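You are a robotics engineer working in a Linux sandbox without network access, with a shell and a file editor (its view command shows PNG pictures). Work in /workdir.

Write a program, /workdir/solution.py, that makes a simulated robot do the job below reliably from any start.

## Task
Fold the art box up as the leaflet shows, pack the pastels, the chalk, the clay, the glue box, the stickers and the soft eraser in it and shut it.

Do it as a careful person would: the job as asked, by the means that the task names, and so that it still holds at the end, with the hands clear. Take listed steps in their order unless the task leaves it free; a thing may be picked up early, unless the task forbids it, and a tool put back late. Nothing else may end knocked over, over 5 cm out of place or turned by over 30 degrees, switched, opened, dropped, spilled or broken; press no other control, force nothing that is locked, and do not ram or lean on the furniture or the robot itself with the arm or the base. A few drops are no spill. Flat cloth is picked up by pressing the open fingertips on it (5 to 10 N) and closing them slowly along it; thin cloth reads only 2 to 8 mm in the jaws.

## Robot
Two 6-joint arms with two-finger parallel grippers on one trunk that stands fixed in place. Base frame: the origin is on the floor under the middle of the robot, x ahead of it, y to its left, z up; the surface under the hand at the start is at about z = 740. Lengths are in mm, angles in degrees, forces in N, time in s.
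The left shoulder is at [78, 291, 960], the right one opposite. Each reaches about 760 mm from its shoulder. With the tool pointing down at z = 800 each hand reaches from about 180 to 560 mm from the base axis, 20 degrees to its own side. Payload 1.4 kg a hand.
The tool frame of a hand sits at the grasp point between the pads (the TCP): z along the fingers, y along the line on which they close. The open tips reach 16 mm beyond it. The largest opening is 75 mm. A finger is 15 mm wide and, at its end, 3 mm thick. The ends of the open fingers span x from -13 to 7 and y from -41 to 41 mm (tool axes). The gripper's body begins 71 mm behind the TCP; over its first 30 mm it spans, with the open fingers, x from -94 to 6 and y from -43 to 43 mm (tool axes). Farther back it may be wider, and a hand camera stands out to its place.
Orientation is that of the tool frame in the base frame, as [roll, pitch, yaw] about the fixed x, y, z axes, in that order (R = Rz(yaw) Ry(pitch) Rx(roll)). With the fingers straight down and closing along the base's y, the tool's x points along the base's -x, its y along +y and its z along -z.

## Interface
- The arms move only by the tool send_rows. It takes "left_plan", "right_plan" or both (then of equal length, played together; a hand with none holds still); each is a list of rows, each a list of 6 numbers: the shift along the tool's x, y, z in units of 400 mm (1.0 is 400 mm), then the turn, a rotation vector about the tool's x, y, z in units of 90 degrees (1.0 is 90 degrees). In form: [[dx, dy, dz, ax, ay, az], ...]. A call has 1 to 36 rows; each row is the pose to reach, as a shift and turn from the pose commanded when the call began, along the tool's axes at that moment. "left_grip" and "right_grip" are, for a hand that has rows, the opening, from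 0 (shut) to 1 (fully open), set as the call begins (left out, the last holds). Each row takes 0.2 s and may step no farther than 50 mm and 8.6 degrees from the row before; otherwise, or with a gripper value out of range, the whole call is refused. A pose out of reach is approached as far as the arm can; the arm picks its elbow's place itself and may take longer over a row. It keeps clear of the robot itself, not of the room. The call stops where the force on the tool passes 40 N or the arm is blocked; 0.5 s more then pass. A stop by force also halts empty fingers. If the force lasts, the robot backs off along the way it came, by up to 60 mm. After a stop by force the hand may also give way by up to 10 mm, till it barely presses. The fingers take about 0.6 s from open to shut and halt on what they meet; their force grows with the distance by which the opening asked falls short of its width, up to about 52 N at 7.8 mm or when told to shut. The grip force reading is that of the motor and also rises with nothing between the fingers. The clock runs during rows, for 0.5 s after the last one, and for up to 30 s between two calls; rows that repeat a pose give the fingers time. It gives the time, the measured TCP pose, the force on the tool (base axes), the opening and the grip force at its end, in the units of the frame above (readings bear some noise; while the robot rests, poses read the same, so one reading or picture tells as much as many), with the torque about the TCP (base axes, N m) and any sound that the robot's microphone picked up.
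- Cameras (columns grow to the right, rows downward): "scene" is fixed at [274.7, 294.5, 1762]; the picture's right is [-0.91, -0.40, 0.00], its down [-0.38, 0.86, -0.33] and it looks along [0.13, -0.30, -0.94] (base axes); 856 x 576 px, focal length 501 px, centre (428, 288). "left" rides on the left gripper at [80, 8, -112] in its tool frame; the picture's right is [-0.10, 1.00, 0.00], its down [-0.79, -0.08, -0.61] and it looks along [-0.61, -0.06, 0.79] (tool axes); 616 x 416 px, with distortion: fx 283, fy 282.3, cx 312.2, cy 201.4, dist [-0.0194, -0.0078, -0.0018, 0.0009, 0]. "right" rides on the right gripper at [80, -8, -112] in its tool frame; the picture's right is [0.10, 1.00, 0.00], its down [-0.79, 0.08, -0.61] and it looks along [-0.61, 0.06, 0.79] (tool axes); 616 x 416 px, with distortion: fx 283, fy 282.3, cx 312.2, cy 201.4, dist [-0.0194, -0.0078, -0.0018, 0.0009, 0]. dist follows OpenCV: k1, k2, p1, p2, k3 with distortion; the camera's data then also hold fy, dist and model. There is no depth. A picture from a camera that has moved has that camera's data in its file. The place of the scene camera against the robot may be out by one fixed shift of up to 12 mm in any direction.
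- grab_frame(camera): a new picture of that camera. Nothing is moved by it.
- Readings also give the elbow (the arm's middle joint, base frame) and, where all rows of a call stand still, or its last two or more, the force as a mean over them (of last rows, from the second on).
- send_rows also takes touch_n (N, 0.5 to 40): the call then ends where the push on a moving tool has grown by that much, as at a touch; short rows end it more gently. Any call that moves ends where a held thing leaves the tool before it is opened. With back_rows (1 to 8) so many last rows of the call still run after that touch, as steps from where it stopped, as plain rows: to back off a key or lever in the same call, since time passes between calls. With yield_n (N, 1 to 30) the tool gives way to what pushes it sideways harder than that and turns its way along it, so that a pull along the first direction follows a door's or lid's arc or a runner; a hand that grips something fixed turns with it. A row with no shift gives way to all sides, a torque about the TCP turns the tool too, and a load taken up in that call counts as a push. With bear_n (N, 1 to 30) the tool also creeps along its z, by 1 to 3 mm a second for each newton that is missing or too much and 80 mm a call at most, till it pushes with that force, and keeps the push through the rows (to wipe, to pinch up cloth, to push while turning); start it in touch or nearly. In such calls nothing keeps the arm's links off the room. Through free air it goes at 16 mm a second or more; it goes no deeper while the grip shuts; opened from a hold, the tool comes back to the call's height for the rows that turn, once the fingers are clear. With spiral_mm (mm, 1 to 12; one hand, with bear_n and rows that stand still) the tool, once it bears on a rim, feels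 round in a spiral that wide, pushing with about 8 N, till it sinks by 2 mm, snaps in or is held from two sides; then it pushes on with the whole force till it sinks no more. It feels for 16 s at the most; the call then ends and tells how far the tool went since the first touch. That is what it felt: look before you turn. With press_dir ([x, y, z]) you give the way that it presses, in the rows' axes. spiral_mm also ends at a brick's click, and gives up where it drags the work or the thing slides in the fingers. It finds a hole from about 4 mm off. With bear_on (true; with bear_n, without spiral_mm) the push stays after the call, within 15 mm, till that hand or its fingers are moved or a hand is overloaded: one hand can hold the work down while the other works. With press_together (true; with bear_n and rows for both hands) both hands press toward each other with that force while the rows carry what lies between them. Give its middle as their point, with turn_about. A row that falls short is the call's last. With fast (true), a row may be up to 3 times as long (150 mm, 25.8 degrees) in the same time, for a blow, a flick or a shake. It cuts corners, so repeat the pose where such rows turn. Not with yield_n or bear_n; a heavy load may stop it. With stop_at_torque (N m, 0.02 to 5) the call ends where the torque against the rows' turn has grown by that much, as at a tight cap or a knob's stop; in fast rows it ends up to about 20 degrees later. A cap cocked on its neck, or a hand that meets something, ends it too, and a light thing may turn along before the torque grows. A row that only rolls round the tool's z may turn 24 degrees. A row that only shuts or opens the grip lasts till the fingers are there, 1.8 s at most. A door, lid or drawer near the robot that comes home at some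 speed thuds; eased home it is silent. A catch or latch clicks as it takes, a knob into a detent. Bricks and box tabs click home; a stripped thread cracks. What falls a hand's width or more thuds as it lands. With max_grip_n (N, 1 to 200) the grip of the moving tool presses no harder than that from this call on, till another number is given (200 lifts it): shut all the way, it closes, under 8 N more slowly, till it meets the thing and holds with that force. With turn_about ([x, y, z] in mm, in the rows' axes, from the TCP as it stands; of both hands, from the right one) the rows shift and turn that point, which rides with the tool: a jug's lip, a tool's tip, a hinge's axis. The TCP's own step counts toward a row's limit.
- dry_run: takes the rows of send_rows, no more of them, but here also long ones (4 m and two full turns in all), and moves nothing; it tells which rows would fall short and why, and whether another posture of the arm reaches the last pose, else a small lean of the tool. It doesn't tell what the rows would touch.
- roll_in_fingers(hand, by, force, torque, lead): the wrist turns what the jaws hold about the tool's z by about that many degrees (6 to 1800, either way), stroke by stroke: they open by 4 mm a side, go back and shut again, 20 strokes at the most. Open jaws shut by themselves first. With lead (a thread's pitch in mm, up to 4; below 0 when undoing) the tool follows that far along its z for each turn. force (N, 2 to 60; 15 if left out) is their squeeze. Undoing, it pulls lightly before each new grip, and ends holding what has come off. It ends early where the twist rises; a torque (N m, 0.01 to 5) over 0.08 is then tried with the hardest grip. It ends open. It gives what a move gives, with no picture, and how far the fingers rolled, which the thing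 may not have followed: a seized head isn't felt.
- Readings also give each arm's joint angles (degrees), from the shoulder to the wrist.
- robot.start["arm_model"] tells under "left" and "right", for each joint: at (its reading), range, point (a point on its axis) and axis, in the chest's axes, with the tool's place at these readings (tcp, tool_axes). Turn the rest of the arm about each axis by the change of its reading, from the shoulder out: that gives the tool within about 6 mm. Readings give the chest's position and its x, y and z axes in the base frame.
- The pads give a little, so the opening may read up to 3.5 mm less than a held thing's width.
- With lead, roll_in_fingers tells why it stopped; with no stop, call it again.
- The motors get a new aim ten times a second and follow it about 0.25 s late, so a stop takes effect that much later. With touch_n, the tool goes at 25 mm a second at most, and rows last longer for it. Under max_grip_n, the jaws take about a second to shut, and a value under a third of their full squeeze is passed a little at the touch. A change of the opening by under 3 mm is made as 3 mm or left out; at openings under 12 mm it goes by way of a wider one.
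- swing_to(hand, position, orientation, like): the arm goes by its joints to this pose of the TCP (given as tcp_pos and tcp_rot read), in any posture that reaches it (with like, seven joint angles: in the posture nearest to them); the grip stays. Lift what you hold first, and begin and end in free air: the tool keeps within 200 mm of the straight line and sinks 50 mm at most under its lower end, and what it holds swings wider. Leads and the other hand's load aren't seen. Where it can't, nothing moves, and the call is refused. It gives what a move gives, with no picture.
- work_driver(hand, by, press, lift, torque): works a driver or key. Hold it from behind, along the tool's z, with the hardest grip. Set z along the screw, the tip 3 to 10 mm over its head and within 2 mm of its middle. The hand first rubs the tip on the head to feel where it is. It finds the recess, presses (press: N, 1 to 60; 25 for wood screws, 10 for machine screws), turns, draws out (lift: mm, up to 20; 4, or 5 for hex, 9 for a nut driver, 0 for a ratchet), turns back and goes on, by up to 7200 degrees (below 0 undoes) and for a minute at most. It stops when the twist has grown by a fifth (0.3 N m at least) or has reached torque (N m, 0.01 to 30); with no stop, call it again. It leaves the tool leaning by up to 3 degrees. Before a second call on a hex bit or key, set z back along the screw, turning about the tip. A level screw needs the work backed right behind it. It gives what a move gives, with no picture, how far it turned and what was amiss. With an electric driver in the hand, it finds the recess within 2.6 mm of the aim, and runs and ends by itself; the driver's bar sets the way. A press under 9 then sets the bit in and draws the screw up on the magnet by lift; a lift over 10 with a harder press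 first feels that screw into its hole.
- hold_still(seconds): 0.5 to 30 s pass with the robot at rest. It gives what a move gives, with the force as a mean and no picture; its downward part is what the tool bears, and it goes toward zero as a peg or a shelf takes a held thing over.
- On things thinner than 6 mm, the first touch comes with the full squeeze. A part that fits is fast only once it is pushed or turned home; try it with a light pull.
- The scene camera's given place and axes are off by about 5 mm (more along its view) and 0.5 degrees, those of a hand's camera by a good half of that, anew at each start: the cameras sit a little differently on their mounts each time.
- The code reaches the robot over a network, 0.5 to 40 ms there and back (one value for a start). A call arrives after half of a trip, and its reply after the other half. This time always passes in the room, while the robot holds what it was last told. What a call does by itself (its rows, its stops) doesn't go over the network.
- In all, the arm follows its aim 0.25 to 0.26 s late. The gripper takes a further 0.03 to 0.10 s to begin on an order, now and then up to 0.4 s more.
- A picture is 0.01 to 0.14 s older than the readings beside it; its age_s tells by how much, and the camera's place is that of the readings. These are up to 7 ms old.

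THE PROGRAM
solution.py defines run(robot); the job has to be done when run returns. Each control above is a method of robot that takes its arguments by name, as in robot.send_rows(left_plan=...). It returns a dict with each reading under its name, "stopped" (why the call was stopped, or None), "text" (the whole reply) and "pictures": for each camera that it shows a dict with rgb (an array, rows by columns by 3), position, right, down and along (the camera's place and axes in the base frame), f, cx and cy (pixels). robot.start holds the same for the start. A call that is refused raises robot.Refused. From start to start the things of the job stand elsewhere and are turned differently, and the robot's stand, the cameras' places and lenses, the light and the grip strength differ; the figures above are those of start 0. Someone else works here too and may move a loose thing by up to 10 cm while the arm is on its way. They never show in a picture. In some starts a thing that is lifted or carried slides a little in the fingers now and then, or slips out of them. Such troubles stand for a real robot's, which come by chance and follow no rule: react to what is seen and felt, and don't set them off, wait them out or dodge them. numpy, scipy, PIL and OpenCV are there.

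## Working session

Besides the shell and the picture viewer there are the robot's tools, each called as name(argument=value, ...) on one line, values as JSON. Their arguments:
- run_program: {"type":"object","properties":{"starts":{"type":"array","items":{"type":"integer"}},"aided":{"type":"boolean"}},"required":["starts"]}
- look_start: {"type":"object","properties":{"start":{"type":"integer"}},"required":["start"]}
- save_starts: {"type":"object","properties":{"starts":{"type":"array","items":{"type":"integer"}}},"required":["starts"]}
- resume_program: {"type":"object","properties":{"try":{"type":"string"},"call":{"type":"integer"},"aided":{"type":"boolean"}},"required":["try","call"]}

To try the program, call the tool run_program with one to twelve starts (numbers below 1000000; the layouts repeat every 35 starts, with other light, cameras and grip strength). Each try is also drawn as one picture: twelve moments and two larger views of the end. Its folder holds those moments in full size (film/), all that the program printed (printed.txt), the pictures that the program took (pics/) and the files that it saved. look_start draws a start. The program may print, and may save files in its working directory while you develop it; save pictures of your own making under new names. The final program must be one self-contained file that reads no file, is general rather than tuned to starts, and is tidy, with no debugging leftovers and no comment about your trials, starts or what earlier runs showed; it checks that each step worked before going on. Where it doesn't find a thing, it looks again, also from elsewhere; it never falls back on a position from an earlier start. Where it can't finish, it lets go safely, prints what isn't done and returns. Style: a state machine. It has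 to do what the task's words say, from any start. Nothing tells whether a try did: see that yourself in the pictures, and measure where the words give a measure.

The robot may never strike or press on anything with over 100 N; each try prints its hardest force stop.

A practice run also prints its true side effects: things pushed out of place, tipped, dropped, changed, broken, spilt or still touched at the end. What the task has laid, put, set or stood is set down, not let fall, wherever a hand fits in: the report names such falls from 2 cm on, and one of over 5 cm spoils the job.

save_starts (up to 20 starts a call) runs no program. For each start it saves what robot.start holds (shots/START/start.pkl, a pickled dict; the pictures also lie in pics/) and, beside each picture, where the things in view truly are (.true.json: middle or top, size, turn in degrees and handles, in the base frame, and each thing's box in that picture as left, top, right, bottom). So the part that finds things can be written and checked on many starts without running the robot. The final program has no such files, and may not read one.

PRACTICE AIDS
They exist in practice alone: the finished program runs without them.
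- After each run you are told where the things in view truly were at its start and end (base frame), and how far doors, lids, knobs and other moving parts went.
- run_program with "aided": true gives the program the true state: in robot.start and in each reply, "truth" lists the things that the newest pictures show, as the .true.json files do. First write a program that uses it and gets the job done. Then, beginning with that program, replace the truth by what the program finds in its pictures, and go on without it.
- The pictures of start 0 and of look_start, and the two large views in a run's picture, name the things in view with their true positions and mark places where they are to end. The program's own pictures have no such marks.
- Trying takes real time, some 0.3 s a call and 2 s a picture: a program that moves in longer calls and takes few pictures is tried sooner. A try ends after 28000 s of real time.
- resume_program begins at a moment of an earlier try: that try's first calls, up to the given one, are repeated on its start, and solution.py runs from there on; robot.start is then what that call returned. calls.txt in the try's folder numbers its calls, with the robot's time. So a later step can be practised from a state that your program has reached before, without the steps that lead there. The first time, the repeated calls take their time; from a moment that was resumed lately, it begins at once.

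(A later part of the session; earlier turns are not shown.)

```bash
cd /workdir; cat src/h_moves.py
```

```text
# ---------------------------------------------------------------- the hands' paths, in the box's frame

FRONT_GRIP = aim(DOWN, [-1, 0, 0])
FRONT_HOLD = tip_at([0, -83.2, 18], FRONT_GRIP)
REST = {'left': pose([330, 300, 960], FRONT_GRIP), 'right': pose([330, -300, 960], FRONT_GRIP)}


def placed(box):
    """The same box in its own frame."""
    return box.but(np.eye(4))


# One way to do something: at each step of its path the box's state, the jaws' opening and the other hand's pose.
Way = namedtuple('Way', 'worth states path openings partner', defaults=[None])


def poses_of(path):
    return np.array([step.pose for step in path])


def hand_down(heading=0, pitch=0, roll=0, spin=0):
    """Fingers down with the camera looking along heading; pitch tips them ahead and roll to the left."""
    return Rz(heading) @ Ry(-pitch) @ Rx(roll) @ Rz(spin) @ FRONT_GRIP


def press_path(x, y, R, force):
    """The fingertips come down on the card and hold it on the table."""
    T = tip_at([x, y, CARD / 2], R)
    return [Step(up(T, 40)), Step(up(T, 8)), Step(T), Step(T, (0, 0, -force))]


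HOOK_OPENING = 40
# lift of the card, lean, roll and heading of the hand, push along the card and across it, advance under the card
HOOK_SIDE = ((4, 8, -4, 8, 4.5, 0.5, 0), (4, 8, 25, 8, 4.5, 0.5, 0), (7, 18, 25, -3, 4.5, 0.7, 0),
             (15, 22, 25, -3, 4, 1, 3), (22, 35, 28, 0, 2, 1.5, 10), (25, 42, 28, 0, 0, 1.5, 28))
HOOK_FRONT = ((7, 8, -4, 8, 7, 1.5, 0), (7, 8, 25, 8, 7, 1.5, 0), (11, 18, 25, -3, 7, 2, 0), (22, 25, 20, -3, 5, 3, 5),
              (40, 30, 10, 0, 2, 3, 14), (65, 20, 0, 0, 0, 3, 18), (92, 0, 0, 0, 0, 3, 20))


def hook_path(edge, reach, stages):
    """One fingertip comes down beside an edge that lies on the table, bears on it, lifts it and slips under it.

    The frame edge lies on the table with x into the card, which turns about a crease that is reach away.
    """
    corner = (-7.3, -HOOK_OPENING / 2, TIP[2])

    def at(lift, lean, roll, heading, push, across, advance, height=0):
        R = Rz(heading) @ Ry(-lean) @ Rx(-roll) @ aim(DOWN, [0, 1, 0])
        radius = reach - advance
        T = tip_at([reach - radius * cos(lift), 0, radius * sin(lift) + height], R, corner)
        return Step(T, Ry(lift) @ [push, 0, across], corner).moved(edge)

    flat = (0, 8, -4, 8)
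    return [at(*flat, 0, 0, -10, 35), at(*flat, 0, 0, -8, 10), at(*flat, 0, 0, -8), at(*flat, 0, -3, -8),
            at(*flat, 0, -3, 0), at(*flat, stages[0][4], -3, 0)] + [at(*stage) for stage in stages]


def front_hook_path(along):
    return hook_path(pose([along, -196.6, -CARD / 2], Rz(90)), 110, HOOK_FRONT)


SIDE_HOOK = hook_path(pose([-154.3, 15, -CARD / 2]), 255.8, HOOK_SIDE)
SIDE_GRIP = pinch(24, -15, -28, -1)
CENTRING = pose([0, -18, 0])  # takes the middle of the jaws to the card that the hooking finger carries


def about_far(angle):
    """The motion that turns the blank up about the far side's crease."""
    return about([101.5, 0, 0], Ry(angle))


def turned_up(grip, angle):
    """The hand that holds the near side, with the blank turned up farther by an angle; the hand turns less."""
    return tip_at(app(about_far(angle) @ grip, TIP), Ry(angle / 3) @ grip[:3, :3])


@functools.cache
def far_press_ways():
    """The right hand's ways to hold the far side down while the left turns the blank up."""
    states = [Box(about_far(angle), {'far': angle}) for angle in (0, 0, 25, 47)]
    hook = [SIDE_HOOK[0].pose, SIDE_HOOK[7].pose, SIDE_HOOK[-1].pose, turned_up(SIDE_HOOK[-1].pose @ CENTRING, 27)]
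    return [Way(-pitch / 6 - abs(spin) / 30, states, press_path(126, -65, hand_down(heading, pitch, 0, spin), 18), [0] * 4, hook)
            for pitch, heading, spin in itertools.product((30, 38, 46, 54), (85, 65, 45, 25), range(-75, 76, 25))]


def carry_path(start, end):
    """The hand that holds the near side drags the blank between two places and folds that side."""
    stages = [(0, 75, 45), (0.25, 79, 41), (0.5, 83, 37), (0.75, 87, 33), (1, 90, 30), (1, 90, -2)]
    stages += [(1, angle, -3) for angle in (100, 110, 118)] + [(1, angle, -1) for angle in (105, 90, 72)]
    path = [up(Box(blend(start, end, part), {'near': angle})['near'] @ SIDE_GRIP, height) for part, angle, height in stages]
    return path + [path[-1] @ pose([0, 0, -50])]


def side_push_paths(box, side):
    """One finger raises a side by its edge, then pushes it far over so that it springs back upright."""
    box, out = placed(box), 1 if side == 'far' else -1
    start, opening = box.angles[side], 40

    def turned(angle):
        return (box.but(**{side: angle})[side] @ pinch(0, 0, -28 * out, -out))[:3, :3]

    finger = opening / 2 * np.sign(turned(90)[0, 1] * out)

    def by_edge(angle, turn, height, clear=0, force=0):
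        R, edge = turned(turn), app(box.but(**{side: angle})[side], [52.8, -20 * out, 0])
        point = (-3, finger, TIP[2] + (edge[2] + CARD / 2 - height) / R[2, 2])
        return Step(tip_at(edge + [clear * out, 0, 0], R, point), (-force * sin(turn) * out, 0, force * cos(turn)), point)

    def by_face(angle, force=0, u=42, n=-CARD / 2):
        face, point = box.but(**{side: angle})[side], (5, finger, TIP[2])
        return Step(tip_at(app(face, [u, -15 * out, n]), turned(90), point), face[:3, 2] * force, point)

    if start < 40:
        begin = by_edge(start, 80, 6, 10)
        way = [Step(up(begin.pose, 70)), begin, by_edge(start, 80, 5, 0, 2), by_edge(35, 80, 10, 0, 6),
               by_edge(50, 80, 17, 0, 8), by_edge(70, 85, 24, 0, 7), by_edge(88, 90, 32, 0, 6), by_face(100, 6, 34),
               by_face(112, 6, 34), by_face(95, 2, 34), by_edge(75, 90, 34), by_edge(58, 90, 34, 6)]
        start = 58
    else:
        begin = by_edge(start, 90, 34, 12)
        way = [Step(up(begin.pose, 45)), begin]
    way += [by_edge(min(start, 80), 90, 36), by_edge(80, 90, 42, 0, 1.5)]
    way += [by_face(*stage) for stage in ((92, 2.5), (105, 4), (120, 5.5), (135, 6.5), (145, 11), (155, 17), (165, 21))]
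    back = [by_face(*stage) for stage in ((150, 8), (135, 3), (120, 2), (105, 1), (92, 0))]
    return way, back + [by_face(84, n=-5), Step(up(by_face(84, n=-8).pose, 45))]


def roll_paths(box):
    """The inner finger rolls the inner wall over the ears; each path comes with the opening of the jaws."""
    box = placed(box)

    def at(front, roll, lean, opening, force=0, u=40, shift=(0, 0, 0)):
        wall, point = box.but(front=front, top=roll / 2, inner=roll / 2)['inner'], (-3, opening / 2 + 1.5, TIP[2])
        return Step(tip_at(app(wall, [u, 0, -3]) + shift, Rx(lean) @ FRONT_GRIP, point), wall[:3, 2] * force, point)

    start = box.angles['front']
    way = [at(start, 0, 30, 60, shift=(0, -32, 40)), at(start, 0, 30, 60, shift=(0, -30, -4)), at(start, 0, 30, 60)]
    way += [at(front, 0, 30, 60, force) for front, force in ((60, 1.5), (75, 2), (90, 3)) if front > start]
    way += [at(90, roll, lean, 60, 7) for roll, lean in ((15, 30), (30, 28), (45, 26), (60, 22), (75, 18), (90, 14), (105, 8))]
    return [(way, 60)] + [([at(90, roll, lean, w, 7)], w) for roll, lean, w in ((120, 0, 56), (135, -8, 50), (150, -14, 42))]


def clamp_step(depth, lean=0, force=0, y=-83.2):
    """The jaws that deep over the doubled front wall, leaning about its top."""
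    point = (0, 0, TIP[2] - depth)
    return Step(tip_at([0, y, 53], Rx(lean) @ FRONT_GRIP, point), (0, 0, -force), point)


FOLD_OPENING, FOLD_ENTRY = 44, 45
FLAP_GRIPS = [pinch(32, v, slant, camera) for v, slant in ((-50, -40), (0, -20), (0, 0), (0, 20), (50, 40)) for camera in (1, -1)]


def course(box, farthest, rest, floor=None):
    """The states of the box on its way to the farthest angles, and on to those at which it is let go."""
    def toward(first, angles, part):
        return first.but(**{name: first.angles[name] * (1 - part) + angle * part for name, angle in angles.items()})

    states = [toward(box, farthest, part) for part in np.linspace(0, 1, 13)]
    if floor is not None:
        states = [state.but(blend(box.floor, floor, min(k / 6, 1))) for k, state in enumerate(states)]
    return states + [toward(states[-1], rest, part) for part in np.linspace(0, 1, 6)[1:]]


def let_go_at(farthest):
    """Where to let go of a crease: a little before the angle to which it springs back."""
    return farthest / 2 + 16


def tilted(floor, angle):
    """The floor, turned up about its front edge."""
    return floor @ about([0, -88, -CARD / 2], Rx(angle))


def fold_way(panel, grip, worth, states):
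    """The hand slips over a panel and follows it through the states."""
    path, clear = [box[panel] @ grip for box in states], pose([0, 0, -FOLD_ENTRY])
    return Way(worth, states[:1] + states + states[-1:], steps([path[0] @ clear] + path + [path[-1] @ clear]),
               [FOLD_OPENING] * 2 + [3] * (len(states) - 1) + [25])


def ear_ways(box, ear, ends=(146, 140, 100, 85, 70)):
    """The ways to twist an ear in: all at once, or only part of the way."""
    box, upward = placed(box), np.sign(box[ear][2, 1])
    now = box.angles[ear]
    return [fold_way(ear, pinch(43, 7 * upward, slant * upward, camera), (end - 146) / 2 - lead / 4,
                     course(box.but(**{ear: now + lead}), {ear: end}, {ear: let_go_at(end)}))
            for slant in (78, 90, 105) for camera in (1, -1) for lead in (0, 10) for end in ends if end > now + 45]


FLOOR_PRESS = press_path(0, 78, aim([0.2, -0.7, -1], [0, 1, 0]), 20)


def sweep_way(box, ear, lean, camera):
    """One finger sweeps an ear round into the box, and the jaws press it flat on its side wall."""
    box = placed(box)
    side, end = np.sign(box[ear][:2, 3])
    R = aim([0, -sin(lean) * end, -cos(lean)], [0, camera * end, 0])
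    start = min(box.angles[ear], 20)
    stages = [(start, 24, 62)] + [(angle, 11, 62) for angle in np.linspace(start, 135, 9)]
    path = []
    for angle, clear, opening in stages:
        frame, point = box.but(**{ear: angle})[ear], (-7, np.sign(-side * R[0, 1]) * (opening / 2 + 5), TIP[2] - 18)
        push = 0.5 + max(angle, 0) / 150 if clear < 20 else 0
        path.append(Step(tip_at([*app(frame, [35, 0, -clear])[:2], 46], R, point), frame[:3, 2] * push, point))
    shut = tip_at([side * 100, end * 47, 28], R)
    angles, _, openings = zip(stages[0], *stages, (178, 0, 0), (90, 0, 40))
    return Way(lean * camera / 30, [box.but(**{ear: angle}) for angle in angles],
               [Step(up(path[0].pose, 55))] + path + [Step(shut), Step(up(shut, 60))], openings)


def sweep_ways(box, ear):
    return [sweep_way(box, ear, lean, camera) for lean in (0, 15, 30) for camera in (1, -1)]


# the back wall's and the lid's angles, the fingertips' distance from the lid's crease and from its face, their lean and push
LID_RAISING = ((45, 0, 142, 11, 60, 0.3), (60, 4, 135, 5, 60, 0.5), (70, 8, 110, 4, 58, 0.8), (80, 10, 85, 4, 56, 1),
               (90, 12, 70, 4, 55, 1.5))
LID_LOWERING = ((90, 22, 75, 4, 55, 1.8), (90, 35, 85, 4, 52, 1.9), (90, 50, 100, 4, 46, 1.9), (90, 63, 112, 3, 40, 1.9))
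LID_TUCKING = ((90, 70, 116, 3, 35, 5), (90, 78, 118, 3, 35, 8))
HORN_OPENING, HORN_LEANS = 21, (44, 20)


def lid_step(box, heading, back, lid, along, clear, lean, force):
    """The shut fingers push on the lid's outer face."""
    face = placed(box).but(back=back, lid=lid)['lid']
    return Step(tip_at(app(face, [along, 0, -clear]), Rz(heading) @ Rx(-lean) @ FRONT_GRIP), face[:3, 2] * force)


def horn_step(lean, depth=8, push=0, press=0):
    """The leaning jaws straddle the front wall: one finger stops the box, and the other is a shoehorn for the flap."""
    point = (0, HORN_OPENING / 2, TIP[2] - depth)
    return Step(tip_at([0, -78.4, 54.5], Rx(lean) @ FRONT_GRIP, point), (0, push, -press), point)


def closing_ways(box):
    """The left hand's ways to push the lid shut, with what the right hand does meanwhile."""
    ways, box = [], placed(box)
    stages = [(box.angles['back'], 0, 145, 22, 60, 0), *LID_RAISING, *LID_LOWERING, *LID_TUCKING, (90, 90, 118, 2, 35, 0)]
    states = [box.but(back=back, lid=lid) for back, lid, *_ in stages[:1] + stages]
    far, steep = (horn_step(lean).pose for lean in HORN_LEANS)
    partner = [FRONT_HOLD] * (2 + len(LID_RAISING)) + [far] * len(LID_LOWERING) + [steep] * len(LID_TUCKING) + [far @ pose([0, 0, -35])]
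    for heading in (0, -15, 15, -30, 30):
        path = [lid_step(box, heading, *stage) for stage in stages]
        ways.append(Way(-abs(heading) / 4, states, [Step(path[0].pose @ pose([0, 0, -45]))] + path, [0] * len(states), partner))
    return ways


FRONT_HOOKS = (0, 30, 60)


@functools.cache
def tray_ways(along):
    """What the right hand has to do to make the tray, while the left holds it: for each step, the ways of which it needs one."""
    flat = Box(np.eye(4))
    tray = flat.but(near=89, far=89, front=44)
    paths = [sum(side_push_paths(flat.but(far=20), 'far'), []), sum(side_push_paths(flat.but(near=62), 'near'), []),
             sum([path for path, _ in roll_paths(tray)], []) + [clamp_step(29, -13), clamp_step(36)], front_hook_path(along)]
    choices = [[Way(0, [flat] * len(path), path, [HOOK_OPENING] * len(path))] for path in paths]
    for ear in ('far_front_ear', 'near_front_ear'):
        choices += [ear_ways(tray.but(front=0, **{ear: now}), ear, [end]) for now, end in ((-38, 70), (45, 140))]
    return [[way._replace(partner=[FLOOR_PRESS[-1].pose] * len(way.path)) for way in ways] for ways in choices]


Grasp = namedtuple('Grasp', 'worth pose held width')  # the hand in the thing's frame as it comes, and as it holds it


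def grasps(size):
    """The ways to grip a lying thing from above."""
    found = []
    for turn, pitch, roll in itertools.product((0, 90, 180, 270), (0, -12, 12, -24, 24, -34, 34, -43, 43), (0, -7, 7, -14, 14)):
        width = size[1 - turn // 90 % 2]
        if width < 62 and width * abs(sin(roll)) < size[2] - 7:
            point = 0, 0, 3 + 7 * abs(sin(pitch)) + width / 2 * abs(sin(roll)) - size[2] / 2
            worth = -abs(pitch) / 5 - abs(roll) / 2 - (width - size[1]) / 8
            found.append(Grasp(worth, tip_at(point, hand_down(turn, pitch, roll)), tip_at(point, hand_down(turn, pitch)), width))
    return found


STANCES = ((0, 0), (-15, 0), (18, 0), (36, 0), (50, 90), (50, -90), (60, 90), (60, -90))  # pitch and spin


def pokes(arm, points, pitch, spin):
    """The shut fingers on each of some points, leaning away from the arm's shoulder by pitch."""
    return np.array([tip_at([x, y, z + 4 * abs(sin(pitch))], hand_down(bearing(np.subtract([x, y, z], arm.kin.base)), pitch, 0, spin))
                     for x, y, z in points])


def drag_path(poses, force):
    """The fingers come down on something, press on it and draw it along."""
    pull = force * (DOWN + 0.4 * unit(app(poses[-1], TIP) - app(poses[0], TIP) + 1e-6))
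    return steps([up(poses[0], 40), up(poses[0], 8), Step(poses[0], force * DOWN)] + [Step(T, pull) for T in poses[1:]])
```

```bash
cd /workdir; cat src/j_work.py
```

```text
# ---------------------------------------------------------------- working on the box

class Worker(Lookout):
    """Plans and does the single moves on the box."""
    hold = None  # the right hand's pose in the box's frame while it holds the front wall
    pressing = False  # whether the left hand holds the floor down
    locked = False  # whether the front wall is locked

    def follow(self, arm, path, opening=None, **options):
        """Moves through steps that are given in the box's frame."""
        self.go({arm: steps(path, self.box.floor)}, {} if opening is None else {arm: opening}, **options)

    def follow_both(self, left_path, right_path, openings=(), **options):
        self.go({self.left: steps(left_path, self.box.floor), self.right: steps(right_path, self.box.floor)}, openings, **options)

    def approach(self, arm, path, opening):
        self.travel(arm, self.box.floor @ steps(path)[0].pose, opening)

    def lift_off(self, arm, height=60):
        self.go({arm: [up(arm.pose, 5), up(arm.pose, height)]})

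    def hold_down(self, arm, path, opening):
        self.approach(arm, path, opening)
        self.follow(arm, path[1], wait=1)
        self.follow(arm, path[2:], stride=5, wait=1)

    def hook(self, arm, path):
        self.approach(arm, path, HOOK_OPENING)
        self.follow(arm, path[1], wait=1)
        self.follow(arm, path[2:4], stride=5, wait=1)
        self.follow(arm, path[4:6], stride=5, wait=1)
        self.follow(arm, path[6:], stride=8, turn=5)

    def settle(self, arm, T):
        """Goes to a pose close by and takes out what the arm's friction leaves it short by."""
        self.go({arm: T}, stride=10, wait=1)
        miss = (T[:3, 3] - arm.pose[:3, 3]) * [1, 1, 0]
        if np.linalg.norm(miss) > 1.5:
            self.go({arm: pose(miss) @ T}, wait=1)

    def drag(self, paths):
        """Draws something along the table under the shut fingers of one hand or both."""
        for arm, path in paths.items():
            self.travel(arm, path[0].pose, 0)
            self.settle(arm, path[1].pose)
        self.go({arm: path[2] for arm, path in paths.items()}, stride=5, wait=1)
        [self.rep('poked', arm) for arm in paths]
        self.go({arm: path[3:] for arm, path in paths.items()}, stride=10, turn=3, wait=2)
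        [self.rep('drawn', arm) for arm in paths]
        self.go({arm: [up(arm.pose, 3), up(arm.pose, 40)] for arm in paths}, stride=8)

    def best_pokes(self, arm, floors, rows):
        """The poses of a hand that stays on one spot of the flat card as far as it can while the box goes through some places."""
        def flat_under(spot):
            return any(abs(self.box[name][2, 2]) > 0.995 and outside(self.box.corners(name)[:, :2], app(self.box.floor, spot)) < -10
                       for name in NAMES)

        best = -np.inf, []
        for spot, stance in itertools.product(filter(flat_under, itertools.product((0, -65, 65), rows, [CARD / 2])), STANCES):
            points = np.array([app(floor, spot) for floor in floors])
            poses = pokes(arm, points, *stance)
            margins = np.minimum(self.margin(arm, poses, 0, skip=['partner']), self.table.depth(points) - 15)
            count = (margins > 6).cumprod().sum()
            worth = 30 * count + margins[:count].min(initial=20) + (abs(spot[1]) - abs(spot[0])) / 12 - abs(stance[0]) / 4
            best = max(best, (worth, poses[:count]), key=lambda pair: pair[0])
        return best[1]

    def plan_drag(self, place):
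        """The places through which the box can be drawn toward a place, and the hands' poses.

        The box lags behind the fingers, so they go farther than it is to. One hand alone cannot turn it.
        """
        here, front, back, lag = self.box.floor, (-115, -55), (175, 230, 280), 0.8
        for goal, rows in ((place, {self.left: back, self.right: front}), (pose(place[:3, 3], here[:3, :3]), {self.right: front + (55,)})):
            travel = max(np.linalg.norm(app(goal, spot) - app(here, spot)) for spot in ([0, -115, 0], [0, 280, 0]))
            parts = np.linspace(0, np.clip(230 / (travel + 1), 0.5, 1 / lag), 9)
            poses = {arm: self.best_pokes(arm, [blend(here, goal, part) for part in parts], rows[arm]) for arm in rows}
            count = min(map(len, poses.values())) if len(rows) > 1 else min(len(poses[self.right]), 4)
            if count > 2:
                return [blend(here, goal, lag * part) for part in parts[:count]], {arm: path[:count] for arm, path in poses.items()}
        raise NoWay('the hands cannot draw the box to its place')

    def drag_box(self, floors, poses, force):
        self.drag({arm: drag_path(path, force) for arm, path in poses.items()})
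        self.box, self.pressing = self.box.but(floors[-1]), False
        self.look(2.5 * ON_TABLE)

    def hold_floor(self, place):
        """Holds the floor down with the left hand; a box that has strayed from its place is drawn back first."""
        if (gap(self.box.floor, place) > [35, 8]).any():
            self.lift_off(self.left, 70 * self.pressing)
            self.drag_box(*self.plan_drag(place), 10)
            self.rest(self.right)
        if not self.pressing:
            self.hold_down(self.left, FLOOR_PRESS, 60)
            self.pressing = True

    def hold_front(self):
        if self.hold is None:
            self.approach(self.right, up(FRONT_HOLD, 55), 28)
            self.follow(self.right, FRONT_HOLD, wait=1)
            self.grip(self.right, 0, max_grip_n=200)
            self.rep('front', self.right)
            if not 5 < self.right.opening < 14:
                raise Trouble('the front wall is not in the jaws')
            self.hold = FRONT_HOLD
        if self.pressing:
            self.lift_off(self.left, 70)
            self.pressing = False

    def release_front(self):
        if self.hold is not None:
            self.grip(self.right, 30)
            self.lift_off(self.right, 55)
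            self.hold = None

    def room_for(self, box):
        """The least room round a box."""
        rim = rim_of(box)[::4]
        return min([block.room(rim, 0).min() for block in (Block(pose(TRUNK.mean(0)), TRUNK[1] - TRUNK[0]), *self.blocks.values())])

    def places(self, wanted=None):
        """Where the box could be put, each place with its worth: the nearer to the wanted place or to where it is, the better."""
        here = self.box.floor
        grid = itertools.product(range(345, 496, 25), range(-155, 96, 25), range(-38, 46, 8)) if self.hold is not None else ()
        places = [T for T in itertools.starmap(on_table, grid) if self.table.depth(T[:3, 3]) > 70]
        if wanted is None:
            return [(0, here)] + [(-3 - gap(here, T) @ [0.02, 0.1], T) for T in places]
        return [(min(self.room_for(self.box.but(T)), 40) / 5 - gap(wanted, T) @ [0.1, 0.25], T) for T in [here] + places]

    def best_way(self, arm, ways, places=None):
        """The best of some ways to do a step: (worth, place for the box, way), or None."""
        partner, options, best = self.other(arm), [], None
        costs, spots = map(np.array, zip(*places or [(0, self.box.floor)]))

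        @functools.cache
        def free(k):
            return k == 0 or min(self.room_for(self.box.but(blend(self.box.floor, spots[k], part))) for part in (1, 0.7, 0.35)) > 12

        for way in ways:
            if self.hold is not None and way.partner is None:
                way = way._replace(partner=[box.floor @ self.hold for box in way.states])
            slack = arm.solve(spots[:, None] @ poses_of(way.path))[1].min(1)
            if way.partner:
                slack = np.minimum(slack, partner.solve(spots[:, None] @ np.array(way.partner))[1].min(1))
            options += [(way.worth + costs[k], min(slack[k], 12), k, way) for k in np.flatnonzero(slack > 2)]
        options = (option for option in sorted(options, key=lambda option: -option[0] - option[1]) if free(option[2]))
        for worth, margin, k, way in itertools.islice(options, 1500):
            least = max(2, best[0] - worth) if best else 2
            if best and margin <= least:
                break
            postures = arm.solve(spots[k] @ poses_of(way.path))[0]
            others = partner.solve(spots[k] @ np.array(way.partner))[0] if way.partner else [None] * len(postures)
            for box, q, opening, other in list(zip(way.states, postures, way.openings, others))[::-1]:
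                box = box.but(spots[k] @ box.floor)
                margin = min(margin, self.room(arm, q, opening, box, other, PANELS))
                if other is not None and margin > least:
                    margin = min(margin, self.room(partner, other, 20, touching=PANELS, skip=[*PANELS, 'partner']))
                if self.hold is not None and margin > least:
                    margin = min(margin, self.room_for(box))
                if margin <= least:
                    break
            else:
                best = worth + margin, spots[k], way
        return best

    def choose(self, arm, ways, wanted=None):
        """Chooses one of some ways to do a step and a place for the box, and takes the box there."""
        best = self.best_way(arm, ways, self.places(wanted))
        if best is None:
            raise NoWay(f'the {arm.name} hand cannot reach its work')
        worth, place, way = best
        self.log('plan', round(worth), *[(place[:2, 3].round(), round(yaw_of(place)))] * int(gap(place, self.box.floor).max() > 0.1))
        if gap(place, self.box.floor).max() > 0.1:
            self.present(place)
        return way

    def present(self, place):
        """Slides the box to a place by its front wall, its back raised off the table."""
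        lift = 12 if self.box.angles['back'] < 15 else 3
        self.travel(self.left, pose([330, 380, 960], FRONT_GRIP))
        self.go({self.right: [floor @ self.hold for floor in (tilted(self.box.floor, lift), tilted(place, lift), place)]},
                turn=5, wait=1)
        self.box = self.box.but(place)
        self.look(back=(-5, 60))

    def slip_over(self, arm, grip):
        self.travel(arm, grip @ pose([0, 0, -FOLD_ENTRY]), FOLD_OPENING)
        self.go({arm: grip}, wait=1)

    def fold(self, arm, panel, ways, dwell=0):
        """Grips a panel, takes the box through the states of one of the ways, and lets go.

        A crease that is folded right over is held there for dwell rows, so that it springs back less.
        """
        way = self.choose(arm, ways)
        grip = inv(way.states[1][panel]) @ way.path[1].pose
        states = [box.but(self.box.floor @ box.floor) for box in way.states[1:-1]]
        if gap(states[0].floor, self.box.floor)[1] > 5:
            self.go({self.right: states[0].floor @ self.hold}, turn=4, wait=1)
            self.box = self.box.but(states[0].floor)
            self.look(IN_HAND, back=(-20, 10))

        def both(states):
            paths = {arm: [box[panel] @ grip for box in states]}
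            return paths if self.hold is None else {**paths, self.right: [box.floor @ self.hold for box in states]}

        self.slip_over(arm, self.box[panel] @ grip)
        self.go(both(states[:1]), {arm: 0}, wait=3, max_grip_n=200)
        self.rep('grip', arm)
        self.go(both(states[1:13]), wait=1 + dwell * (states[12].angles[panel] > 135))
        self.rep('bent', arm)
        self.go(both(states[13:]), wait=1)
        self.box = states[-1]
        self.grip(arm, 12, 2)
        self.grip(arm, 25, 1)
        self.go({arm: arm.goal @ pose([0, 0, -FOLD_ENTRY])})

    def sweep(self, arm, way):
        self.approach(arm, way.path, way.openings[0])
        self.follow(arm, way.path[1], wait=1)
        for opening, stage in itertools.groupby(zip(way.openings[2:], way.path[2:]), key=lambda pair: pair[0]):
            self.follow(arm, [step for _, step in stage], opening, stride=10, wait=0 if opening else 2, max_grip_n=200)
            self.rep(f'swept {opening}', arm)


# ---------------------------------------------------------------- moving things

GRIP_FORCE, OVER_WALLS = 12, 62
Load = namedtuple('Load', 'name pose size')  # what a hand carries, with its pose in the tool frame


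class Mover(Worker):
    """Picks things up and sets them down."""

    def thing_margin(self, arm, poses, opening, name):
        """The margins of a hand that works on a thing while the other one rests."""
        partner = self.other(arm)
        return self.margin(arm, poses, opening, other=partner.solve(REST[partner.side])[0], touching=['floor'], skip=[name])

    def plan_move(self, name, targets, block=None):
        """The best arm, grasp and target (worth, pose) for moving a thing; None if there is none."""
        if not targets:
            return None
        block, best = block or self.blocks[name], (-np.inf, None)
        choices, (worths, goals) = grasps(block.size), map(np.array, zip(*targets))
        for arm in (self.left, self.right):
            def margins(poses, openings, height):
                return np.minimum(np.min([self.thing_margin(arm, up(poses, h), openings, name) for h in (0, height / 2, height)], 0), 8)

            picks = margins(block.pose @ np.array([g.pose for g in choices]), [min(g.width + 26, 75) for g in choices], 40)
            for grasp, margin in sorted(zip(choices, picks), key=lambda pair: -pair[0].worth - pair[1]):
                if margin > 2 and grasp.worth + margin + worths.max() + 8 > best[0]:
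                    puts = margins(goals @ grasp.held, grasp.width + 8, OVER_WALLS)
                    scores = np.where(puts > 0, grasp.worth + margin + worths + puts, -np.inf)
                    best = max(best, (scores.max(), (arm, grasp, goals[scores.argmax()])), key=lambda pair: pair[0])
        return best[1]

    def plan_draw(self, name, targets):
        """The best way (arm, where the thing ends, the hand's poses) to draw a thing to where it can be picked up, or None."""
        block, options = self.blocks[name], []
        others = [other.room for key, other in self.blocks.items() if key != name] + [functools.partial(self.box.room, skip=['floor'])]
        outline = block.outline()
        crowding = min([room(outline, 0).min() for room in others] + [self.table.depth(outline).min() - 10])
        arm = min((self.left, self.right), key=lambda arm: np.linalg.norm(block.pose[:3, 3] - arm.kin.base))
        toward = unit((arm.kin.base - block.pose[:3, 3]) * [1, 1, 0])
        handles = [(0, 0), np.clip(30 * toward @ block.pose[:3, :2], *np.outer([-1, 1], np.divide(block.size[:2], 2) - 12))]

        def awkward(point):
            return abs(np.linalg.norm((point - arm.kin.base)[:2]) - 420) / 12

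        for turn, length in itertools.product(range(0, 360, 20), (25, 60, 100, 140, 180)):
            shifts = np.linspace(0, length, 7)[:, None] * (Rz(turn) @ toward)
            swept, end = outline + shifts[1:, None], Block(pose(shifts[-1]) @ block.pose, block.size)
            rooms = np.min([room(swept, 0) for room in others] + [self.table.depth(swept) - 10], (0, 2))
            if rooms.min() > min(10, crowding - 1):
                options.append((min(rooms[-1], 40) / 3 + min(rooms.min(), 25) / 3 - awkward(end.pose[:3, 3]) - length / 50, shifts, end))
        fallback = None
        for _, shifts, end in sorted(options, key=lambda option: -option[0])[:40]:
            ways = [(-abs(stance[0]) / 6 - np.linalg.norm(handle) / 4, pokes(arm, app(block.pose, [*handle, block.size[2] / 2]) + shifts, *stance))
                    for handle in handles for stance in STANCES]
            ways = [(worth, self.thing_margin(arm, poses, 0, name).min(), poses) for worth, poses in ways]
            _, margin, poses = max(ways, key=lambda way: (way[1] > 3, way[0] + min(way[1], 15)))
            if margin > 3 and self.plan_move(name, targets, end):
                return arm, end, poses
            if margin > 3 and awkward(end.pose[:3, 3]) < awkward(block.pose[:3, 3]) - 3:
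                fallback = fallback or (arm, end, poses)
        return fallback

    def hover(self, arm, T, opening):
        """Goes to where the hand's camera sees what lies at a grasp, and takes pictures."""
        poses = np.array([T @ pose([0, 0, -back]) for back in range(120, 39, -20)])
        self.travel(arm, poses[np.argmax(np.minimum(self.margin(arm, poses, opening), 8))], opening)
        return [self.see(arm.camera), self.see(self.scene)]

    def still_there(self, arm, name, T):
        """Looks at a thing from over a pose, and tells whether it lies as it was thought to."""
        before = self.blocks[name]
        self.rest(self.other(arm))
        self.find_again(name, self.hover(arm, T, 75))
        block = self.blocks[name] = self.blocks[name].aligned(before)
        self.log('  pick', name, arm.side, gap(block.pose, before.pose))
        return block.size == before.size and (gap(block.pose, before.pose) < [8, 8]).all()

    def draw(self, name, arm, end, poses):
        before = self.blocks[name]
        if self.still_there(arm, name, poses[0]):
            self.drag({arm: drag_path(pose(self.blocks[name].pose[:3, 3] - before.pose[:3, 3]) @ poses, 6)})
            self.blocks[name] = end
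            self.find_again(name, self.hover(arm, poses[-1], 75))
            self.log('  drawn', name, gap(self.blocks[name].aligned(end).pose, end.pose))

    def grasp(self, name, arm, grasp):
        """Tries to pick a thing up, and tells whether it is in the hand."""
        if not self.still_there(arm, name, self.blocks[name].pose @ grasp.pose):
            return False
        T = self.blocks[name].pose @ grasp.pose
        self.travel(arm, up(T, 32), min(grasp.width + 26, 75))
        self.settle(arm, T)
        self.rep('at ' + name, arm)
        if arm.pose[2, 3] < T[2, 3] + 7:
            self.grip(arm, 0, 6, max_grip_n=GRIP_FORCE)
        if abs(arm.opening - grasp.width + 1.5) < 5:
            arm.load = Load(name, inv(grasp.held), self.blocks.pop(name).size)
        else:
            self.grip(arm, min(grasp.width + 26, 75))
        self.go({arm: [up(T, 15), up(T, 40)]}, stride=10)
        self.rep('lifted', arm)
        return arm.load is not None

    def pick(self, name, targets):
        """Picks a thing up, after drawing it nearer if need be. Gives the arm, the grasp and the target, or None."""
        for _ in range(7):
            plan = self.plan_move(name, targets)
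            if plan is None:
                plan = self.plan_draw(name, targets)
                if plan is None:
                    return None
                self.log('draw', name, self.blocks[name].pose[:2, 3].round(), plan[1].pose[:2, 3].round())
                self.draw(name, *plan)
            elif self.grasp(name, *plan[:2]):
                return plan
        raise Trouble(f'the {name} does not come into the hand')

    def move_thing(self, name, targets):
        """Takes a thing to one of the targets and looks where it lies; False if there is no way to."""
        plan = self.pick(name, targets)
        if plan is None:
            return False
        arm, grasp, target = plan
        T, size = target @ grasp.held, arm.load.size
        self.travel(arm, up(T, OVER_WALLS))
        self.settle(arm, up(T, 12))
        self.go({arm: Step(pose((T[:3, 3] - arm.pose[:3, 3]) * [0.5, 0.5, 0]) @ T, (0, 0, -2))}, stride=4, wait=1)
        self.rep('put', arm)
        self.grip(arm, grasp.width + 8)
        arm.load, self.blocks[name] = None, Block(target, size)
        self.go({arm: [up(T, 20), up(T, OVER_WALLS)]}, stride=12)
        self.find_again(name, looks=1)
        self.log('  put', name, gap(self.blocks[name].aligned(Block(target, size)).pose, target))
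        return True

    def free_spots(self, name, boxes):
        """The best places (worth, pose) on the table for a thing, clear of the other things and of the box in these states."""
        block = self.blocks[name]
        radius = np.hypot(*block.size[:2]) / 2
        spots = np.array(list(itertools.product(range(250, 541, 20), range(-500, 521, 20), [TABLE + block.size[2] / 2])))
        room = np.min([other.room(spots, radius + 25 * (key == 'table')) for key, other in self.blocks.items() if key != name]
                      + [box.room(spots, radius + 10) for box in boxes] + [self.table.depth(spots) - radius + 20], 0)
        worth = np.minimum(room, 40) / 4 - np.linalg.norm(spots - block.pose[:3, 3], axis=1) / 60
        return [(worth[k], pose(spots[k], Rz(yaw))) for k in np.argsort(-worth)[:40] if room[k] > 20 for yaw in range(0, 360, 90)]

    def park(self, name, boxes):
        if not self.move_thing(name, self.free_spots(name, boxes)):
            raise Trouble(f'the {name} cannot be moved to a better place')

    def let_go(self, arm):
        """Frees a hand after trouble: what it carries is set down where it is, and it backs away."""
        load, arm.load = arm.load, None
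        if load is not None:
            T = arm.pose @ load.pose
            self.blocks[load.name] = Block(pose([*T[:2, 3], TABLE + load.size[2] / 2], Rz(yaw_of(T))), load.size)
            if arm.opening > 20 and 'left the tool' not in str(self.reply['stopped']):
                with contextlib.suppress(Trouble):
                    self.go({arm: up(arm.pose, self.blocks[load.name].pose[2, 3] - T[2, 3])}, touch_n=6)
        with contextlib.suppress(Trouble):
            self.go({arm: arm.pose}, {arm: min(arm.opening + 20, 75)}, wait=3, max_grip_n=200)
            if arm.pose[2, 3] < TABLE + 130:
                ways = np.array([up(arm.pose @ pose([0, 0, -back]), 60 - back) for back in (60, 40, 20, 0)])
                self.go({arm: ways[np.argmax(np.minimum(self.margin(arm, ways, arm.opening, touching=()), 10))]}, stride=12)
        return load
```

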